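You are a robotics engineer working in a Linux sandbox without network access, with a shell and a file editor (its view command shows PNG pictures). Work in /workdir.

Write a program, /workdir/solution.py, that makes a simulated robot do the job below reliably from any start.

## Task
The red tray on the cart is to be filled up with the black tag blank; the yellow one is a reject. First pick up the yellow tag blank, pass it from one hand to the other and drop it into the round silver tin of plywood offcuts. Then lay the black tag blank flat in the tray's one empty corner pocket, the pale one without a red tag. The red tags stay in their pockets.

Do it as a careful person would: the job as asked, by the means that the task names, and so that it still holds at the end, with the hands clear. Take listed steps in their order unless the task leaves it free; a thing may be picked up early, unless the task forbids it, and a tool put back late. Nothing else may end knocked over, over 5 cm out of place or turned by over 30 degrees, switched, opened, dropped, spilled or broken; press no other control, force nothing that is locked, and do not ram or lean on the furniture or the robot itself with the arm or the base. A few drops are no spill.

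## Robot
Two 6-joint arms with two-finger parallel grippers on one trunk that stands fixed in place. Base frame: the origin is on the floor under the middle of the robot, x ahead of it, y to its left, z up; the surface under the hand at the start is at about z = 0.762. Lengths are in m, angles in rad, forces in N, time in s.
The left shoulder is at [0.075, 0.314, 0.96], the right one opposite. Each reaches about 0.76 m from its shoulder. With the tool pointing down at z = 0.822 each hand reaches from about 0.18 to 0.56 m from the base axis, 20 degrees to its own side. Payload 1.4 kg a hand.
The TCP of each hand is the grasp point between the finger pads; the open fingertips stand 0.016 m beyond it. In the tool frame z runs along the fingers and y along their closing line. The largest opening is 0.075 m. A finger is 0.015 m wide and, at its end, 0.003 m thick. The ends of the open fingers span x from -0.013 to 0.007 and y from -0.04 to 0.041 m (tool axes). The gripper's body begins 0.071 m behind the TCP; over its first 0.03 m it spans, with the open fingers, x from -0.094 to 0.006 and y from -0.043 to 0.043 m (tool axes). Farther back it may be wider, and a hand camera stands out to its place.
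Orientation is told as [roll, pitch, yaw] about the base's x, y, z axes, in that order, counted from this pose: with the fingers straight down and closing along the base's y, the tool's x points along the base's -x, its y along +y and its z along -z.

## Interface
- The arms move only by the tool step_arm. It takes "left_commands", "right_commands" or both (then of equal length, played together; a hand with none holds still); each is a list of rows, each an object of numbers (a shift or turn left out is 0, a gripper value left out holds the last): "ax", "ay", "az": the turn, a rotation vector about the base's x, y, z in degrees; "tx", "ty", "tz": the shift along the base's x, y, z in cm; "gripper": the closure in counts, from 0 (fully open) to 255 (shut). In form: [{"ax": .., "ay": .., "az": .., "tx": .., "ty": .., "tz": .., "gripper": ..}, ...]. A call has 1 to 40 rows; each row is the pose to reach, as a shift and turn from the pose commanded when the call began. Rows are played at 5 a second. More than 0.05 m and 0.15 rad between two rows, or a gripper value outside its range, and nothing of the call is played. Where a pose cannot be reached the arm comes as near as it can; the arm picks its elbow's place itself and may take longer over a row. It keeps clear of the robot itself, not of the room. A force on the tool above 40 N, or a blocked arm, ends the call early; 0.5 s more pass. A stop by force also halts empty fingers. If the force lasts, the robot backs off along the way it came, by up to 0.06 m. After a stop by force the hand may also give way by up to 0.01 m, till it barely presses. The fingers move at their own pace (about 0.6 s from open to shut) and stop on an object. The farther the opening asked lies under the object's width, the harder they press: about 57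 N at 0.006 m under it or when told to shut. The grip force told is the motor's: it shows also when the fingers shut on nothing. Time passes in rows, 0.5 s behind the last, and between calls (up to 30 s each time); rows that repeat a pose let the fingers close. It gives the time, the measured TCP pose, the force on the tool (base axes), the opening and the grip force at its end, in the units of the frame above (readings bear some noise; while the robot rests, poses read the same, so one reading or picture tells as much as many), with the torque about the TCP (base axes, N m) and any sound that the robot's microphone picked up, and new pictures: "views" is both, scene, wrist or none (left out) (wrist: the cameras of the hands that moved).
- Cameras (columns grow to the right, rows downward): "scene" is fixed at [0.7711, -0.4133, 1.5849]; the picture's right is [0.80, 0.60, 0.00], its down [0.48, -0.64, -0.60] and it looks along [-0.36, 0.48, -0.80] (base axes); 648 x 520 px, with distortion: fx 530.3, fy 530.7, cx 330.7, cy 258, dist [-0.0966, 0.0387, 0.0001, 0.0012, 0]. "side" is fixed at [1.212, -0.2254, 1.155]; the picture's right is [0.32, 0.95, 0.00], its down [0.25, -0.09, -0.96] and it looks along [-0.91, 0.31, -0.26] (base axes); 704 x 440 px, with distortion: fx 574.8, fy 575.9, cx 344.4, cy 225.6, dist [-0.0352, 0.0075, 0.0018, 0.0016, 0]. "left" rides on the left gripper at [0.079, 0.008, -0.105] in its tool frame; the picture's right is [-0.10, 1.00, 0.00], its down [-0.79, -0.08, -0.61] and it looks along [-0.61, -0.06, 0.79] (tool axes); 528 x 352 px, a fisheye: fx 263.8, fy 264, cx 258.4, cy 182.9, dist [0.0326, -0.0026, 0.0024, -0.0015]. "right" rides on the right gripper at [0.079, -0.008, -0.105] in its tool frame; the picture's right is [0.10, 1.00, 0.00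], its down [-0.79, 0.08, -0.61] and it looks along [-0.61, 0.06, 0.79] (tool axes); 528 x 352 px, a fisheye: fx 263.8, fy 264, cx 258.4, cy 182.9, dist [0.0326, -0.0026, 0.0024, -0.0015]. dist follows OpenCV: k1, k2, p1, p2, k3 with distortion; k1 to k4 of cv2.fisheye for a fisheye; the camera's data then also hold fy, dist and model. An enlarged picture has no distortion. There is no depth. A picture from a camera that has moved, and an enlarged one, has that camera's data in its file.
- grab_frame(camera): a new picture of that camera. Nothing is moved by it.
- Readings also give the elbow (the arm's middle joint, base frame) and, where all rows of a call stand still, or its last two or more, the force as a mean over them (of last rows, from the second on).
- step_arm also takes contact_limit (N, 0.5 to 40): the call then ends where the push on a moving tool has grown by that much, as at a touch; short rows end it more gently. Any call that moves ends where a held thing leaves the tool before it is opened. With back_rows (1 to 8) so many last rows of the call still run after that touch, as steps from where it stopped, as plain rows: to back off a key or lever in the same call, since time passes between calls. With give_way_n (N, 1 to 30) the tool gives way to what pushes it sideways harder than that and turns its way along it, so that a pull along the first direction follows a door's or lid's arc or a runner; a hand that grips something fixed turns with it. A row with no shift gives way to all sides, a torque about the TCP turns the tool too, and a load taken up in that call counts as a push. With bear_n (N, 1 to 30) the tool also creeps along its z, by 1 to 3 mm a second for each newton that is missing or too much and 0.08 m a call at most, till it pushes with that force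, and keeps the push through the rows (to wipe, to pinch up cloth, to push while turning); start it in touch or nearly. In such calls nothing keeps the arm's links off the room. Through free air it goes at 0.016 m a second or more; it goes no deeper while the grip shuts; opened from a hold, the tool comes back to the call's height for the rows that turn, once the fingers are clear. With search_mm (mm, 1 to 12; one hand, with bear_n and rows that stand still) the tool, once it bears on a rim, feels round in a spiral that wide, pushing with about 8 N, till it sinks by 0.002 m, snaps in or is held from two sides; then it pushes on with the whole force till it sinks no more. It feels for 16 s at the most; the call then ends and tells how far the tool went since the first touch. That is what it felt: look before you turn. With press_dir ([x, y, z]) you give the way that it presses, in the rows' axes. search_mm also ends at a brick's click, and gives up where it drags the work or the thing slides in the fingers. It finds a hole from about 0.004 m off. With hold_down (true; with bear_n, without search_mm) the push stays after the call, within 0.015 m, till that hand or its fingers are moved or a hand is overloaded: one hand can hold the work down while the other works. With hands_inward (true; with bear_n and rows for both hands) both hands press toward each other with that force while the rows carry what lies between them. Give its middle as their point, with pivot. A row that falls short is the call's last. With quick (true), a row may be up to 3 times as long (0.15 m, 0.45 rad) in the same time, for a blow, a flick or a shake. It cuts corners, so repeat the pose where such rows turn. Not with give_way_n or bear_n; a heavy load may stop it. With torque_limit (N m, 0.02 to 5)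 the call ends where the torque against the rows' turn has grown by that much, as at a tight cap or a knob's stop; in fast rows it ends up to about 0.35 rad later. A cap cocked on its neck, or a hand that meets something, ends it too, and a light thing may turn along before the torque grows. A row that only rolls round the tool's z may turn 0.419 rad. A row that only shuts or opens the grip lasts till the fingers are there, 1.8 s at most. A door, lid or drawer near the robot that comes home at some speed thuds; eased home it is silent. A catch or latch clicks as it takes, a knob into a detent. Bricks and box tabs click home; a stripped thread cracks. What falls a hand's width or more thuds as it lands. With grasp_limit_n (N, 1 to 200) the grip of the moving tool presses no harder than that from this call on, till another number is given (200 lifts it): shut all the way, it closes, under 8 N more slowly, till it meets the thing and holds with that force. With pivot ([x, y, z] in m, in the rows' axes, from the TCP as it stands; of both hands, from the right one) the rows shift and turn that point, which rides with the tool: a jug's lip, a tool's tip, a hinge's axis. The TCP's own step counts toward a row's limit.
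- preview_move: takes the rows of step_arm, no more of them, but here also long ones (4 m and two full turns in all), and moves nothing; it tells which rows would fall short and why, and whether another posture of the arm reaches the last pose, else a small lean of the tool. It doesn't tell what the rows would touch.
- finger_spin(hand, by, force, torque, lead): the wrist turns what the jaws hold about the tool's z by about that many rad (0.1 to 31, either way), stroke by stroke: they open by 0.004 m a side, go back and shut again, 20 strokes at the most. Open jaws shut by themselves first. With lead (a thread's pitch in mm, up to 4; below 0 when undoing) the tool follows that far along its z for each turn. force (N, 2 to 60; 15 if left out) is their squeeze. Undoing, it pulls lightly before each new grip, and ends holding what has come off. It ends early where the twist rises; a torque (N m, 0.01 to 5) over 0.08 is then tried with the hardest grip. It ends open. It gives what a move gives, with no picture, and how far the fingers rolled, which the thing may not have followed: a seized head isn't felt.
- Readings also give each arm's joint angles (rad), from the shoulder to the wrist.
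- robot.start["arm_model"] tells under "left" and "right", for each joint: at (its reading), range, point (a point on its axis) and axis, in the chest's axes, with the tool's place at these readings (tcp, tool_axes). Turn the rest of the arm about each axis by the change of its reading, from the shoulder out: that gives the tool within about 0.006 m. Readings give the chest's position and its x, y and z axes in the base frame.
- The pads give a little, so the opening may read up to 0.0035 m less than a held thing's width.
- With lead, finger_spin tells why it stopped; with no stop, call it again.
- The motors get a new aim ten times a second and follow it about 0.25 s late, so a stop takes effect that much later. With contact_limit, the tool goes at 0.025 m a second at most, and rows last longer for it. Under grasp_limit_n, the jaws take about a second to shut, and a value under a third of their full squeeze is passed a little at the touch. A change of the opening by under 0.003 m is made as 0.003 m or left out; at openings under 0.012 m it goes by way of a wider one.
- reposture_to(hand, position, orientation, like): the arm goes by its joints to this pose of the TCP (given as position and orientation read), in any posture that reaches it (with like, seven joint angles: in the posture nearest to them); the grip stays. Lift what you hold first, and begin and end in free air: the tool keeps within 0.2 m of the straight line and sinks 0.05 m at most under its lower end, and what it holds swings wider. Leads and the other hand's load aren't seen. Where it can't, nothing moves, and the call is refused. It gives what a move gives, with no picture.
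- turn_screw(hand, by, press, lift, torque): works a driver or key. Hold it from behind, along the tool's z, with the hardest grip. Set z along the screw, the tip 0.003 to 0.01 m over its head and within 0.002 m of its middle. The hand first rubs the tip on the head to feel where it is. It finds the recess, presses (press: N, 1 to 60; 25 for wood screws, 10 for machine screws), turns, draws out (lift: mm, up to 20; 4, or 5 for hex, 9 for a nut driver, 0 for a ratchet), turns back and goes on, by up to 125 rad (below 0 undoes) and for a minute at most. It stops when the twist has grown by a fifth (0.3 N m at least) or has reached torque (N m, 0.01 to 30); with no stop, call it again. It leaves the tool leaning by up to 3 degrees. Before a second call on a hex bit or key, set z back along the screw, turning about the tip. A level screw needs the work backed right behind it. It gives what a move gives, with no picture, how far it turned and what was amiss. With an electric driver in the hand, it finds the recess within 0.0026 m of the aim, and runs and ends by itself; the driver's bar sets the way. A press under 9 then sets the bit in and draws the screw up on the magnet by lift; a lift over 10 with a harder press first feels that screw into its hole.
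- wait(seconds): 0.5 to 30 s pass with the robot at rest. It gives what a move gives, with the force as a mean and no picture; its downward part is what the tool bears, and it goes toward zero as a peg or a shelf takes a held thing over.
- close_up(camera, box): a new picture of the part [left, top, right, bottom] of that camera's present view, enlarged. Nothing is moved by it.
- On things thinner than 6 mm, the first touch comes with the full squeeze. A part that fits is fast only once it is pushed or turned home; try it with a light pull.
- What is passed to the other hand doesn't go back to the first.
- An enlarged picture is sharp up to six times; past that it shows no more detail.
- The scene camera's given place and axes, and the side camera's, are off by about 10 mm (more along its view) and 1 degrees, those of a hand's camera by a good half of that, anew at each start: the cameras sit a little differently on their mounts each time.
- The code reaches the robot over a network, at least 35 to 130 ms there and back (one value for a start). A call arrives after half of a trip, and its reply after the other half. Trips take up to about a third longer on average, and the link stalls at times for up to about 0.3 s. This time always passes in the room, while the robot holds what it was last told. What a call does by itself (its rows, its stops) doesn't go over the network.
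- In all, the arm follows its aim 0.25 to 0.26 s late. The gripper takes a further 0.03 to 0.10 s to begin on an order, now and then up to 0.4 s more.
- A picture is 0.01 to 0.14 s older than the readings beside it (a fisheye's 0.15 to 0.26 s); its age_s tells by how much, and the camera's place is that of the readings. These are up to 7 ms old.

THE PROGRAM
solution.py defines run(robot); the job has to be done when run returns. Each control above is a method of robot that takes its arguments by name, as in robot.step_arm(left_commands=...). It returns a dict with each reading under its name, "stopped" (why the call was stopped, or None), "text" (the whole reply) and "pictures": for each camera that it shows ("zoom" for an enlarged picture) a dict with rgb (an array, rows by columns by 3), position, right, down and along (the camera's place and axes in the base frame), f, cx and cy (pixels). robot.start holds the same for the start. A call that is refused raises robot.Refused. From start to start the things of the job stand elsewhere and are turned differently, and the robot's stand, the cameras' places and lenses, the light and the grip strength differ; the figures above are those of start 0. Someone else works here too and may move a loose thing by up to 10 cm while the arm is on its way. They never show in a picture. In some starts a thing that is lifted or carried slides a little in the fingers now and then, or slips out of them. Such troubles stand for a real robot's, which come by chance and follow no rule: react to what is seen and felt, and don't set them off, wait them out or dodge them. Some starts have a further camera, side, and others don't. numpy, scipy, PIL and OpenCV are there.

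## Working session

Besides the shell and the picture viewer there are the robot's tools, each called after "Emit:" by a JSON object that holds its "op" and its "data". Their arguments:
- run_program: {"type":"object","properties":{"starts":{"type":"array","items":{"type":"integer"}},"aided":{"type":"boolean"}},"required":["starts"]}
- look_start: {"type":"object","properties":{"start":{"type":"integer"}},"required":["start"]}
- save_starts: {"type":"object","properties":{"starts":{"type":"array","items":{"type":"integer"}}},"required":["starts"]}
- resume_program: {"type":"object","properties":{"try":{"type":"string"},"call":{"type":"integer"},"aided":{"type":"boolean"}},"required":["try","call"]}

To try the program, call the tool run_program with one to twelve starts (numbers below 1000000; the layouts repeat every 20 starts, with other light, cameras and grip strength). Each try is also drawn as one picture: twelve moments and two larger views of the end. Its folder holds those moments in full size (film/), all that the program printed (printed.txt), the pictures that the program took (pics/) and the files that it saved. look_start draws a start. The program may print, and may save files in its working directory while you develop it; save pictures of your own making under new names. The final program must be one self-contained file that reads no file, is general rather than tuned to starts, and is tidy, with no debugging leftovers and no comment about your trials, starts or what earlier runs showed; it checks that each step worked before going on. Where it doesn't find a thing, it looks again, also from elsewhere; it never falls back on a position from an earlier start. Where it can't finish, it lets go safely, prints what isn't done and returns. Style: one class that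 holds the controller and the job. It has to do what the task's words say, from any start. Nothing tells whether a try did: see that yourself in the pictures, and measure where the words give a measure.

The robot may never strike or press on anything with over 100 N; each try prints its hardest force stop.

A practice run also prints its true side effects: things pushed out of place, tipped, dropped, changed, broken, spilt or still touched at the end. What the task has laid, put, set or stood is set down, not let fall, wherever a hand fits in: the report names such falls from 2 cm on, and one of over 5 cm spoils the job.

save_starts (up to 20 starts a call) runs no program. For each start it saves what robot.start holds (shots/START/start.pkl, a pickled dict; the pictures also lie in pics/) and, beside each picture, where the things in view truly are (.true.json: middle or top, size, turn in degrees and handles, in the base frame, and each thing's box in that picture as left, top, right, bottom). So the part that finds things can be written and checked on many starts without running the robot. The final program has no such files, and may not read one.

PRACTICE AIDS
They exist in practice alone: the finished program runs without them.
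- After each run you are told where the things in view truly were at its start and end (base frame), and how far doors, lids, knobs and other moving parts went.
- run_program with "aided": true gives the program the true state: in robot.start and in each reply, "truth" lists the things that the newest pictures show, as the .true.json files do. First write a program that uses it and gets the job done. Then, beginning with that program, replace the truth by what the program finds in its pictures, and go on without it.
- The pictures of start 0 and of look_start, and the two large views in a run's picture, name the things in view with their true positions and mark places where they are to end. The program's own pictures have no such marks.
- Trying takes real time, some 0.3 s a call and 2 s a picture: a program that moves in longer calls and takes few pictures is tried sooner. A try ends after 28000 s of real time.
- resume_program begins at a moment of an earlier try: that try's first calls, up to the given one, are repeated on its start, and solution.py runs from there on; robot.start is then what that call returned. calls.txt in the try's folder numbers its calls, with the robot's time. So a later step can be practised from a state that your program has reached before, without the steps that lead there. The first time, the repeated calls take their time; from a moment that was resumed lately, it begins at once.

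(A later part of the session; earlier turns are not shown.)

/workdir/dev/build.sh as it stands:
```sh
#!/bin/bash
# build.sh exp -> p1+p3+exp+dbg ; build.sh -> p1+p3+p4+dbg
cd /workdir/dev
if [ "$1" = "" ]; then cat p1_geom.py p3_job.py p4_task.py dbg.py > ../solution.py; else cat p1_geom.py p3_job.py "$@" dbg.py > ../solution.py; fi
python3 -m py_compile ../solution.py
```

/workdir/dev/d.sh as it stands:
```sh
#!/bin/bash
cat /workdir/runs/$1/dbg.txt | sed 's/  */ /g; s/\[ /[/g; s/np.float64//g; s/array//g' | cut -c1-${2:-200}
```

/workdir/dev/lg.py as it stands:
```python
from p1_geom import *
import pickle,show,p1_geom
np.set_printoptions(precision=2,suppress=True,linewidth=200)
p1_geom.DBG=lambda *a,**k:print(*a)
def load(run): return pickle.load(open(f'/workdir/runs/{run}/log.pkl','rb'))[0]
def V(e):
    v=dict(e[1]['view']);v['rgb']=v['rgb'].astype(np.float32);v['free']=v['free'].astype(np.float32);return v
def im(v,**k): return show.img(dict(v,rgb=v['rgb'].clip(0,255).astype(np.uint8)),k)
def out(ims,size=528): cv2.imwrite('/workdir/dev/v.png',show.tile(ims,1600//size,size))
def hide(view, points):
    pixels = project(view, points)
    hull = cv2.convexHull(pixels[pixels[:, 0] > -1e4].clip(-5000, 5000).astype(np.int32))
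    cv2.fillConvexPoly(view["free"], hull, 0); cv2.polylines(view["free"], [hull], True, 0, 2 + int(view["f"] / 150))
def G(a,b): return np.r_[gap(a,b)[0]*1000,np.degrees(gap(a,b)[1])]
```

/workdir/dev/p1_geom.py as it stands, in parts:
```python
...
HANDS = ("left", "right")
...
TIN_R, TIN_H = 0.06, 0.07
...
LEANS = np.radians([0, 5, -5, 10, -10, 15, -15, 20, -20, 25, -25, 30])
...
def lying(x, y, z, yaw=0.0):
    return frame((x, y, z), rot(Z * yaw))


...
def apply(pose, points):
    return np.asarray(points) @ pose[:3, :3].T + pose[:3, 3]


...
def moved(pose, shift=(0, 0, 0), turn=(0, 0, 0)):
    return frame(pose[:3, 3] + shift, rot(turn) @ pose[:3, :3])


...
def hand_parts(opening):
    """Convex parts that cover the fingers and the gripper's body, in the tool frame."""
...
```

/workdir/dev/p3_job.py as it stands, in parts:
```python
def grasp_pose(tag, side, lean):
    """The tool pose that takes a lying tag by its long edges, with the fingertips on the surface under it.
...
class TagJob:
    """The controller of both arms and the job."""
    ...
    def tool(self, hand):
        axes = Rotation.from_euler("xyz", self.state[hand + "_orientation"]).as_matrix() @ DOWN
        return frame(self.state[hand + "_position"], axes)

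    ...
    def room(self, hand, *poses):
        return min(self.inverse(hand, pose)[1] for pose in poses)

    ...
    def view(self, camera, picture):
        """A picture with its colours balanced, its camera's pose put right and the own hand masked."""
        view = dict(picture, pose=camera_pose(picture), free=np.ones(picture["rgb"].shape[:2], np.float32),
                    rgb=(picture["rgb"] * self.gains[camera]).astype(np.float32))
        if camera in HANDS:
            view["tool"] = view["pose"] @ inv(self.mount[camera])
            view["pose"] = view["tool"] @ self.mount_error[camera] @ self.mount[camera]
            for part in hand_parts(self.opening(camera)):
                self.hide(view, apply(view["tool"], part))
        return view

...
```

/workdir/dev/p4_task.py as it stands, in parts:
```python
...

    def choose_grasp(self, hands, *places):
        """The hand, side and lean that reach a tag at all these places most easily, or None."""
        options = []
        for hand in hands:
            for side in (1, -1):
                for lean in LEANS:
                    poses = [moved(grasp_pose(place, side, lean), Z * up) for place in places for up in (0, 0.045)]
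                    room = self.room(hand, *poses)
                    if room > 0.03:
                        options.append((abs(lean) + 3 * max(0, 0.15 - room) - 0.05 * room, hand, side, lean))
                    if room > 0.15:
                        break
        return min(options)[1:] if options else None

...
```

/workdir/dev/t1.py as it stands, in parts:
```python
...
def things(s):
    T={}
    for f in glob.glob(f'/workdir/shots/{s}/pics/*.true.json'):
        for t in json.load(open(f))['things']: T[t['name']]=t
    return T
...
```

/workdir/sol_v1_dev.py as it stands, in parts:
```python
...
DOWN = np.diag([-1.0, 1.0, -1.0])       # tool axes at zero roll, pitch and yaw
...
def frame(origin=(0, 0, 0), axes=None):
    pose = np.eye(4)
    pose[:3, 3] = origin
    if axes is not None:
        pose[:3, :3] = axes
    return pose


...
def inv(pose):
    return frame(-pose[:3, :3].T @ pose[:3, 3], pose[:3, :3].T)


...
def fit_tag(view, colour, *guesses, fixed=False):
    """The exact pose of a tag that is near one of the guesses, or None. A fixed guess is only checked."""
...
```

```bash
cd /workdir/dev; ./d.sh 013_start19 | sed -n '38,72p' | cut -c1-130; cat > t3.py <<'E'
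from lg import *
import sys
for run in sys.argv[1:]:
    L=load(run)
    for i,e in enumerate(L):
        if e[0][0]=='  tag' and e[0][2]=='fixed' and not e[0][5]:
            v=e[1]['view'];a=inv(v['tool'])@e[1]['tag'];b=inv(v['tool'])@L[i+1][1]['tag']
            print(run,i,e[0][1],G(a,b),L[i+1][0][3:6])
E
python3 t3.py 013_start0 013_start19 013_start7; ls ../runs/013_start19/film
```

```text
[99|37] sighting black [551. -27. 772.]
[99|38] grasp ('right', 1, (-0.2617993877991494))
[106|39] seek 3
[106|40] tag black 236 [45, 73, 45, 73] True [236, 236, 236]
[106|41] tray [(285, 362), (523, 574)] True
[106|42] grasp ('right', 1, (-0.2617993877991494))
[108|43] tag black 236 [44, 73, 45, 70] True 
[110|44] tag black 236 [45, 73, 45, 69] True 
[115|45] tag black 236 [45, 73, 45, 70] True 
[115|46] down [3.28 -0.09 -1.71] [0.13 -0.34 -0.29] 0.0 [-9.6, -4.4, -1.2]
[116|47] tag black 236 [45, 73, 45, 69] True 
[116|48] down [-4.26 -2.87 -6.94] [-0.37 1. -0.18] 3.214 [7.1, 2.4, -1.0]
[125|49] sighting black [551. -27. 772.]
[125|50] grasp ('right', 1, (-0.2617993877991494))
[132|51] seek 3
[132|52] tag black 236 [44, 73, 45, 73] True [235, 235, 235]
[132|53] tray [(282, 359), (517, 567)] True
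[132|54] grasp ('right', 1, (-0.2617993877991494))
[135|55] tag black 236 [45, 73, 45, 72] True 
[138|56] tag black 236 [45, 73, 45, 69] True 
[143|57] tag black 236 [45, 73, 45, 69] True 
[143|58] down [0.84 0.25 -2.06] [-0.2 -0.14 -0.23] 0.0 [-10.4, -4.8, -0.2]
[144|59] tag black 236 [45, 73, 45, 68] True 
[144|60] down [-2.87 -1.65 -8.63] [-0.44 0.8 -0.31] 3.558 [4.1, 1.9, 0.1]
[145|61] tag black 236 [45, 72, 45, 70] True 
[145|62] down [-2.66 -2.23 -2.7 ] [-0.7 1.28 -0.33] 0.0 [11.4, 3.4, 1.4]
[146|63] tag black 236 [45, 73, 45, 70] True 
[146|64] down [-2.7 -1.81 -2.63] [-1.31 1.79 -0.23] 0.0 [6.1, 2.9, 3.2]
[147|65] tag black 236 [45, 73, 45, 60] True 
[147|66] down [-2.76 -1.33 -3.26] [-1.93 2.43 -0.26] 4.132 [11.6, 4.5, 3.2]
[150|67] tag black 194 [45, 49, 45, 54] True [192, 191, 193, 127, 104, 109, 191, 110, 186, 75, 92, 83, 191, 106, 104]
[150|68] gripped 0.045 [0.2, 0.7, 2.9]
[154|69] tag black 192 [45, 48, 45, 54] True [191, 191, 192, 121, 103, 98, 191, 92, 191, 105, 102, 120, 192, 99, 105]
[154|70] tag black fixed 193 [45, 50, 45, 53] True 
[154|71] tray [(131, 140), (172, 190)] True
013_start0 26 yellow [-0.91 -0.54  0.75  0.22 -0.12  0.08] (np.int64(180), [45, 54, 45, 36], True)
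013_start0 71 black [-0.08  0.15  0.82 -0.02  0.08  0.06] (np.int64(176), [45, 54, 45, 32], True)
013_start0 75 black [ 0.59  0.13 -0.12 -0.32  0.49 -0.38] (np.int64(173), [45, 48, 45, 31], True)
013_start0 83 black [-0.55 -0.46 -0.55  0.21 -0.41  0.07] (np.int64(174), [45, 51, 45, 31], True)
013_start19 17 yellow [-0.22 -0.87 -0.46 -0.27 -0.14 -0.03] (np.int64(186), [45, 54, 45, 42], True)
013_start19 76 black [-0.44  0.23 -0.25  0.21  0.72  0.19] (np.int64(191), [44, 48, 45, 53], True)
013_start19 80 black [ 0.94 -0.25 -0.55  0.14 -0.05  0.08] (np.int64(190), [44, 48, 45, 52], True)
013_start19 99 black [-0.75  0.12  0.62 -0.11 -0.53 -0.1 ] (np.int64(192), [45, 48, 45, 46], True)
013_start7 30 yellow [-0.2   0.6  -0.21  0.09  0.05 -0.03] (np.int64(182), [45, 50, 45, 42], True)
013_start7 88 black [-0.04  0.55  0.03 -0.59 -0.07 -0.26] (np.int64(183), [45, 37, 45, 39], True)
00_0s.png
01_9s.png
02_22s.png
03_40s.png
04_58s.png
05_77s.png
06_87s.png
07_99s.png
08_118s.png
09_132s.png
10_157s.png
11_183s.png
```

View /workdir/runs/013_start19/film.png

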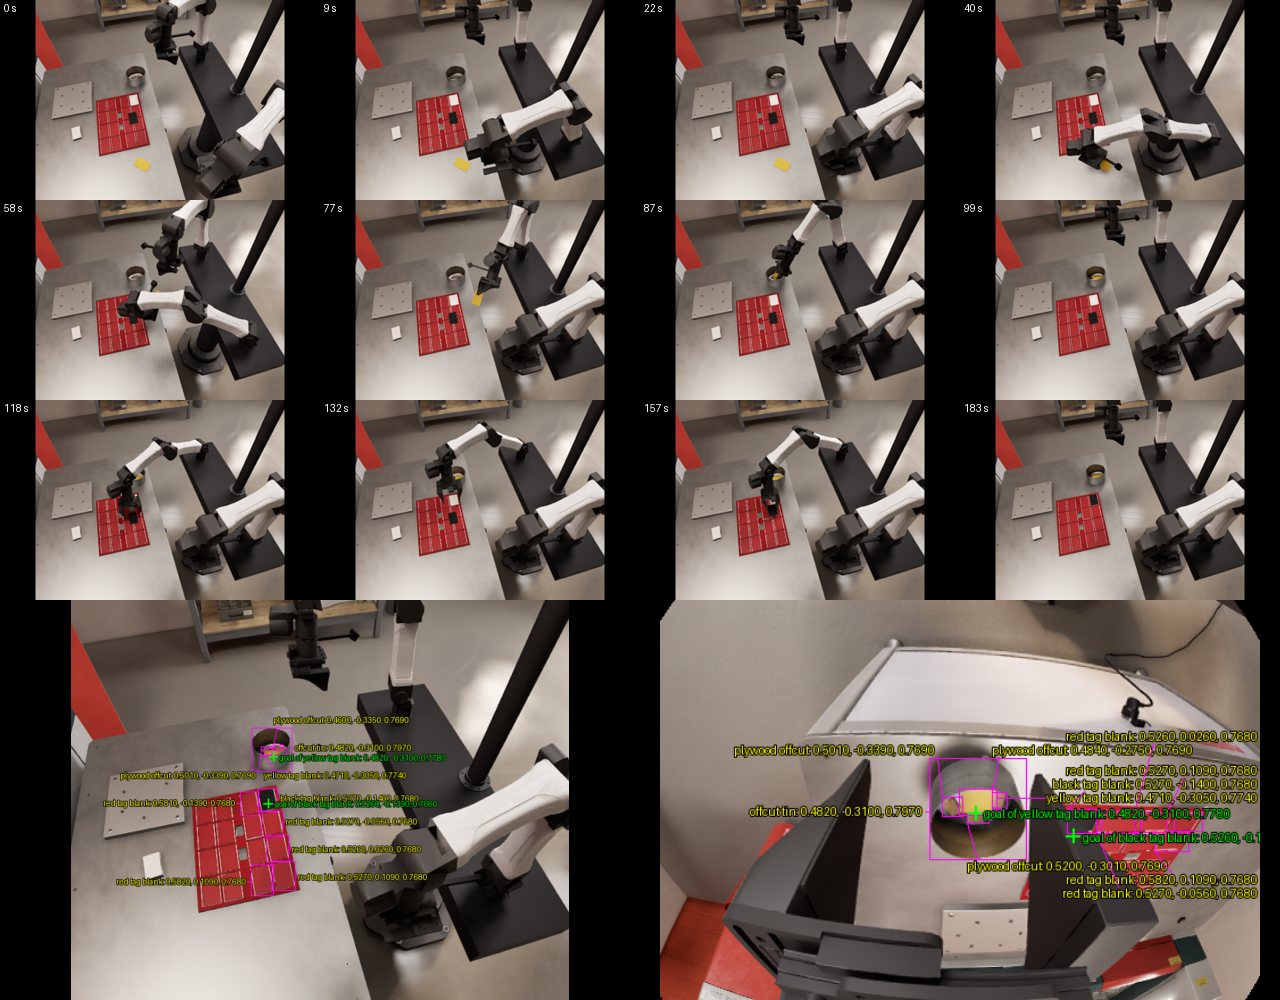

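```bash
cd /workdir/dev; cat > t3.py <<'E'
from lg import *
import sys
for run,h in (('013_start19','right'),('013_start0','left')):
    L=load(run);ref=None
    for i,e in enumerate(L):
        if e[0][0]=='  tag' and e[0][1]=='black' and abs(e[2][h+'_grip_width']-.045)<.003:
            v=V(e);p1_geom.DBG=lambda *a,**k:0
            f=fit_tag(v,'black',e[1]['tag']);b=inv(v['tool'])@f
            ref=b if ref is None else ref
            T=frame(e[2][h+'_position'],Rotation.from_euler('xyz',e[2][h+'_orientation']).as_matrix()@DOWN)
            print(run[4:],i,G(ref,b),'creep',G(T,v['tool']),v.get('age_s'))
E
python3 t3.py
```

```text
start19 67 [0. 0. 0. 0. 0. 0.] creep [-0.45 -0.4  -0.24 -0.05  0.1   0.07] 0.176
start19 69 [ 0.01  0.03 -0.03  0.01  0.05  0.01] creep [-0.14 -0.38 -0.1  -0.04  0.1   0.01] 0.207
start19 70 [ 0.1   0.06 -0.29  0.12  0.54  0.12] creep [-0.15 -0.38 -0.11 -0.04  0.1   0.01] 0.183
start19 73 [ 0.16  0.06 -0.37  0.07  0.66  0.13] creep [-0.16 -0.49 -0.36 -0.02  0.1   0.01] 0.182
start19 76 [ 0.24  0.05 -0.47  0.17  0.72  0.17] creep [ 0.1  -0.95 -0.55 -0.1   0.1  -0.01] 0.178
start19 77 [ 0.24  0.05 -0.47  0.18  0.73  0.17] creep [ 0.1  -0.95 -0.55 -0.1   0.1  -0.01] 0.178
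start19 80 [ 0.2   0.09 -0.47  0.31  0.62  0.24] creep [-0.25 -0.2   0.23 -0.06  0.1  -0.02] 0.198
start19 81 [ 0.21  0.09 -0.49  0.31  0.64  0.24] creep [-0.25 -0.2   0.23 -0.06  0.1  -0.02] 0.198
start19 90 [ 0.36  0.07 -0.67  0.25  0.77  0.22] creep [-0.25 -0.43 -0.17 -0.03  0.01 -0.07] 0.184
start19 95 [ 0.18  0.05 -0.16  0.12  0.    0.1 ] creep [-0.35 -0.39 -0.33 -0.04  0.05 -0.05] 0.186
start19 99 [ 0.19  0.06 -0.23  0.17  0.11  0.12] creep [-0.04 -0.79 -0.31 -0.07  0.14 -0.02] 0.195
start19 100 [ 0.18  0.05 -0.19  0.15  0.05  0.11] creep [-0.04 -0.79 -0.31 -0.07  0.14 -0.02] 0.195
start0 62 [0. 0. 0. 0. 0. 0.] creep [-0.9  -0.34 -0.32  0.08  0.1   0.1 ] 0.207
start0 64 [ 0.05 -0.    0.04 -0.05 -0.04 -0.01] creep [-0.9  -0.43  0.16  0.08  0.08  0.08] 0.204
start0 65 [ 0.05 -0.01  0.04 -0.09 -0.05 -0.01] creep [-0.9  -0.44  0.16  0.08  0.08  0.08] 0.206
start0 68 [ 0.03 -0.02  0.03 -0.06 -0.01  0.  ] creep [-0.82 -0.51  0.06  0.15  0.06  0.02] 0.219
start0 71 [-0.01 -0.01  0.07 -0.05 -0.01 -0.02] creep [-0.74 -0.43 -0.58  0.13 -0.02  0.03] 0.209
start0 72 [ 0.   -0.01  0.07 -0.03 -0.02 -0.02] creep [-0.74 -0.43 -0.58  0.13 -0.02  0.03] 0.209
start0 75 [ 0.04  0.03 -0.07 -0.19  0.17 -0.23] creep [-0.6  -0.09 -1.02  0.09  0.02  0.07] 0.202
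start0 76 [ 0.09  0.02 -0.15 -0.23  0.22 -0.22] creep [-0.6  -0.09 -1.02  0.09  0.02  0.07] 0.202
start0 83 [ 0.02  0.01 -0.01 -0.15  0.1  -0.24] creep [-1.12 -0.4  -0.04  0.06  0.    0.11] 0.192
start0 84 [ 0.14  0.   -0.26 -0.26  0.31 -0.31] creep [-1.12 -0.4  -0.04  0.06  0.    0.11] 0.192
```

```bash
cd /workdir/dev; python3 - <<'E'
s=open('p3_job.py').read()
s=s.replace('''            view["tool"] = view["pose"] @ inv(self.mount[camera])
''','''            view["tool"] = self.tool(camera)
''')
open('p3_job.py','w').write(s)
s=open('p4_task.py').read()
s=s.replace('''    def choose_grasp(self''','''    def crowding(self, pose):
        """How far the gripper, at this pose, would reach into the space round the tin."""
        points = apply(inv(self.tin) @ pose, np.vstack(hand_parts(0.03) + hand_parts(0.06)))
        return max(0, np.minimum(TIN_R + 0.015 - np.hypot(*points.T[:2]), 0.01 - points[:, 2]).max())

    def choose_grasp(self''')
s=s.replace('''                    if room > 0.03:
                        options.append((abs(lean) + 3 * max(0, 0.15 - room) - 0.05 * room, hand, side, lean))
                    if room > 0.15:
                        break
''','''                    crowding = max(map(self.crowding, poses))
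                    if room > 0.03:
                        options.append((abs(lean) + 3 * max(0, 0.15 - room) - 0.05 * room + 20 * crowding, hand, side, lean))
                    if room > 0.15 and crowding == 0:
                        break
''')
open('p4_task.py','w').write(s)
E
./build.sh; cat > off.py <<'E'
import sys,pickle,types,numpy as np
src=''.join(open('/workdir/dev/'+f).read() for f in ('p1_geom.py','p3_job.py','p4_task.py'))
exec(src)
import t1
np.set_printoptions(precision=2,suppress=True,linewidth=200)
def job(s):
    j=TagJob(types.SimpleNamespace(start=pickle.load(open(f'/workdir/shots/{s}/start.pkl','rb'))));T=t1.things(s)
    j.tin=frame(np.add(T['offcut tin']['centre'],Z*.035));P=lambda n:lying(*T[n]['centre'][:2],T[n]['centre'][2]+.0015,np.radians(T[n]['yaw']))
    return j,P('yellow tag blank'),P('black tag blank'),lying(*T['red tray corner pocket']['top'][:2],.769,-np.pi/2)
E
cat > t3.py <<'E'
from off import *
for s in range(20):
    j,y,b,p=job(s);o=f'{s} '
    for pl in ([y],[b,p]):
        g=j.choose_grasp(HANDS,*pl);ps=[moved(grasp_pose(q,*g[1:]),Z*u) for q in pl for u in (0,.045)]
        o+=f'{pl[0][:2,3]} {g[0]} {g[1]} {np.degrees(g[2]):.0f} room {j.room(g[0],*ps):.2f} cr {max(map(j.crowding,ps))*1000:.0f} | '
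    print(o,'tin-pocket',(j.tin[:2,3]-p[:2,3]))
    if s==19:
        for h in HANDS:
            for sd in (1,-1): print(h,sd,[(round(np.degrees(l)),round(j.room(h,*[moved(grasp_pose(q,sd,l),Z*u) for q in (b,p) for u in (0,.045)]),2).item(),round(1000*j.crowding(grasp_pose(p,sd,l)))) for l in sorted(LEANS)])
        print(j.chain['right']['range'])
E
python3 t3.py
```

```text
0 [0.54 0.38] left 1 0 room 0.13 cr 0 | [0.45 0.14] left -1 0 room 0.34 cr 0 |  tin-pocket [ 0.15 -0.15]
1 [0.4  0.48] left 1 0 room 0.61 cr 0 | [0.36 0.1 ] left -1 0 room 0.46 cr 0 |  tin-pocket [ 0.08 -0.23]
2 [0.28 0.33] left 1 0 room 0.55 cr 0 | [ 0.4  -0.03] right 1 0 room 0.44 cr 0 |  tin-pocket [ 0.08 -0.22]
3 [0.33 0.53] left 1 0 room 0.66 cr 0 | [0.45 0.26] left -1 0 room 0.58 cr 0 |  tin-pocket [ 0.  -0.2]
4 [0.39 0.54] left 1 0 room 0.52 cr 0 | [0.45 0.22] left -1 0 room 0.53 cr 7 |  tin-pocket [-0.01 -0.14]
5 [0.41 0.45] left 1 0 room 0.62 cr 0 | [0.44 0.05] left -1 10 room 0.20 cr 0 |  tin-pocket [ 0.03 -0.14]
6 [0.37 0.3 ] left -1 0 room 0.76 cr 0 | [0.39 0.05] right 1 0 room 0.18 cr 0 |  tin-pocket [ 0.12 -0.22]
7 [0.48 0.49] left 1 0 room 0.31 cr 0 | [0.45 0.14] left -1 0 room 0.34 cr 0 |  tin-pocket [ 0.04 -0.28]
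8 [0.37 0.5 ] left 1 0 room 0.62 cr 0 | [0.38 0.1 ] left -1 0 room 0.42 cr 0 |  tin-pocket [ 0.12 -0.24]
9 [0.36 0.4 ] left 1 0 room 0.75 cr 0 | [0.45 0.1 ] left -1 10 room 0.39 cr 0 |  tin-pocket [ 0.07 -0.15]
10 [0.42 0.2 ] left 1 0 room 0.67 cr 0 | [ 0.45 -0.11] right 1 0 room 0.48 cr 0 |  tin-pocket [ 0.05 -0.22]
11 [0.34 0.22] left -1 0 room 0.77 cr 0 | [ 0.45 -0.06] right 1 0 room 0.37 cr 0 |  tin-pocket [ 0.   -0.19]
12 [0.46 0.36] left -1 0 room 0.53 cr 0 | [ 0.45 -0.03] right 1 0 room 0.27 cr 0 |  tin-pocket [-0.03 -0.28]
13 [0.5 0.6] left -1 15 room 0.21 cr 0 | [0.45 0.25] left -1 0 room 0.57 cr 0 |  tin-pocket [-0.02 -0.2 ]
14 [0.33 0.33] left -1 0 room 0.80 cr 0 | [0.45 0.17] left -1 0 room 0.42 cr 0 |  tin-pocket [ 0.07 -0.18]
15 [0.46 0.39] left 1 0 room 0.55 cr 0 | [0.41 0.1 ] left -1 0 room 0.34 cr 0 |  tin-pocket [ 0.1 -0.2]
16 [0.48 0.25] left -1 0 room 0.52 cr 0 | [ 0.45 -0.04] right 1 0 room 0.33 cr 0 |  tin-pocket [ 0.14 -0.14]
17 [0.53 0.52] left 1 10 room 0.18 cr 0 | [0.5  0.28] left -1 0 room 0.49 cr 0 |  tin-pocket [-0.05 -0.3 ]
18 [0.36 0.44] left 1 0 room 0.71 cr 0 | [0.4  0.21] left -1 0 room 0.63 cr 0 |  tin-pocket [ 0.08 -0.21]
19 [0.55 0.25] left 1 5 room 0.23 cr 0 | [ 0.55 -0.01] right -1 -15 room 0.09 cr 24 |  tin-pocket [-0.04 -0.15]Traceback (most recent call last):
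  File "/workdir/dev/t3.py", line 10, in <module>
    for sd in (1,-1): print(h,sd,[(round(np.degrees(l)),round(j.room(h,*[moved(grasp_pose(q,sd,l),Z*u) for q in (b,p) for u in (0,.045)]),2).item(),round(1000*j.crowding(grasp_pose(p,sd,l)))) for l in sorted(LEANS)])
                                                        ^^^^^^^^^^^^^^^^^^^^^^^^^^^^^^^^^^^^^^^^^^^^^^^^^^^^^^^^^^^^^^^^^^^^^^^^^^^^^^^^^^^^^^^^^
AttributeError: 'float' object has no attribute 'item'
```

```bash
cd /workdir; ls; ls dev; wc -l dev/p*.py solution.py
```

```text
__pycache__
dev
pics
runs
shots
sol_v1_dev.py
solution.py
start0
__pycache__
an1.py
an2.py
an3.py
an4.py
base.py
build.sh
cal3.pkl
d.sh
dbg.py
exp.py
kin.py
lg.py
ls.py
m0.png
m12.png
m18.png
m6.png
off.py
p1_geom.py
p3_job.py
p4_task.py
reach.py
show.py
sm.sh
t1.py
t2.py
t3.py
v.png
vis.py
w0.png
w1.png
   461 dev/p1_geom.py
   255 dev/p3_job.py
   484 dev/p4_task.py
  1230 solution.py
  2430 total
```

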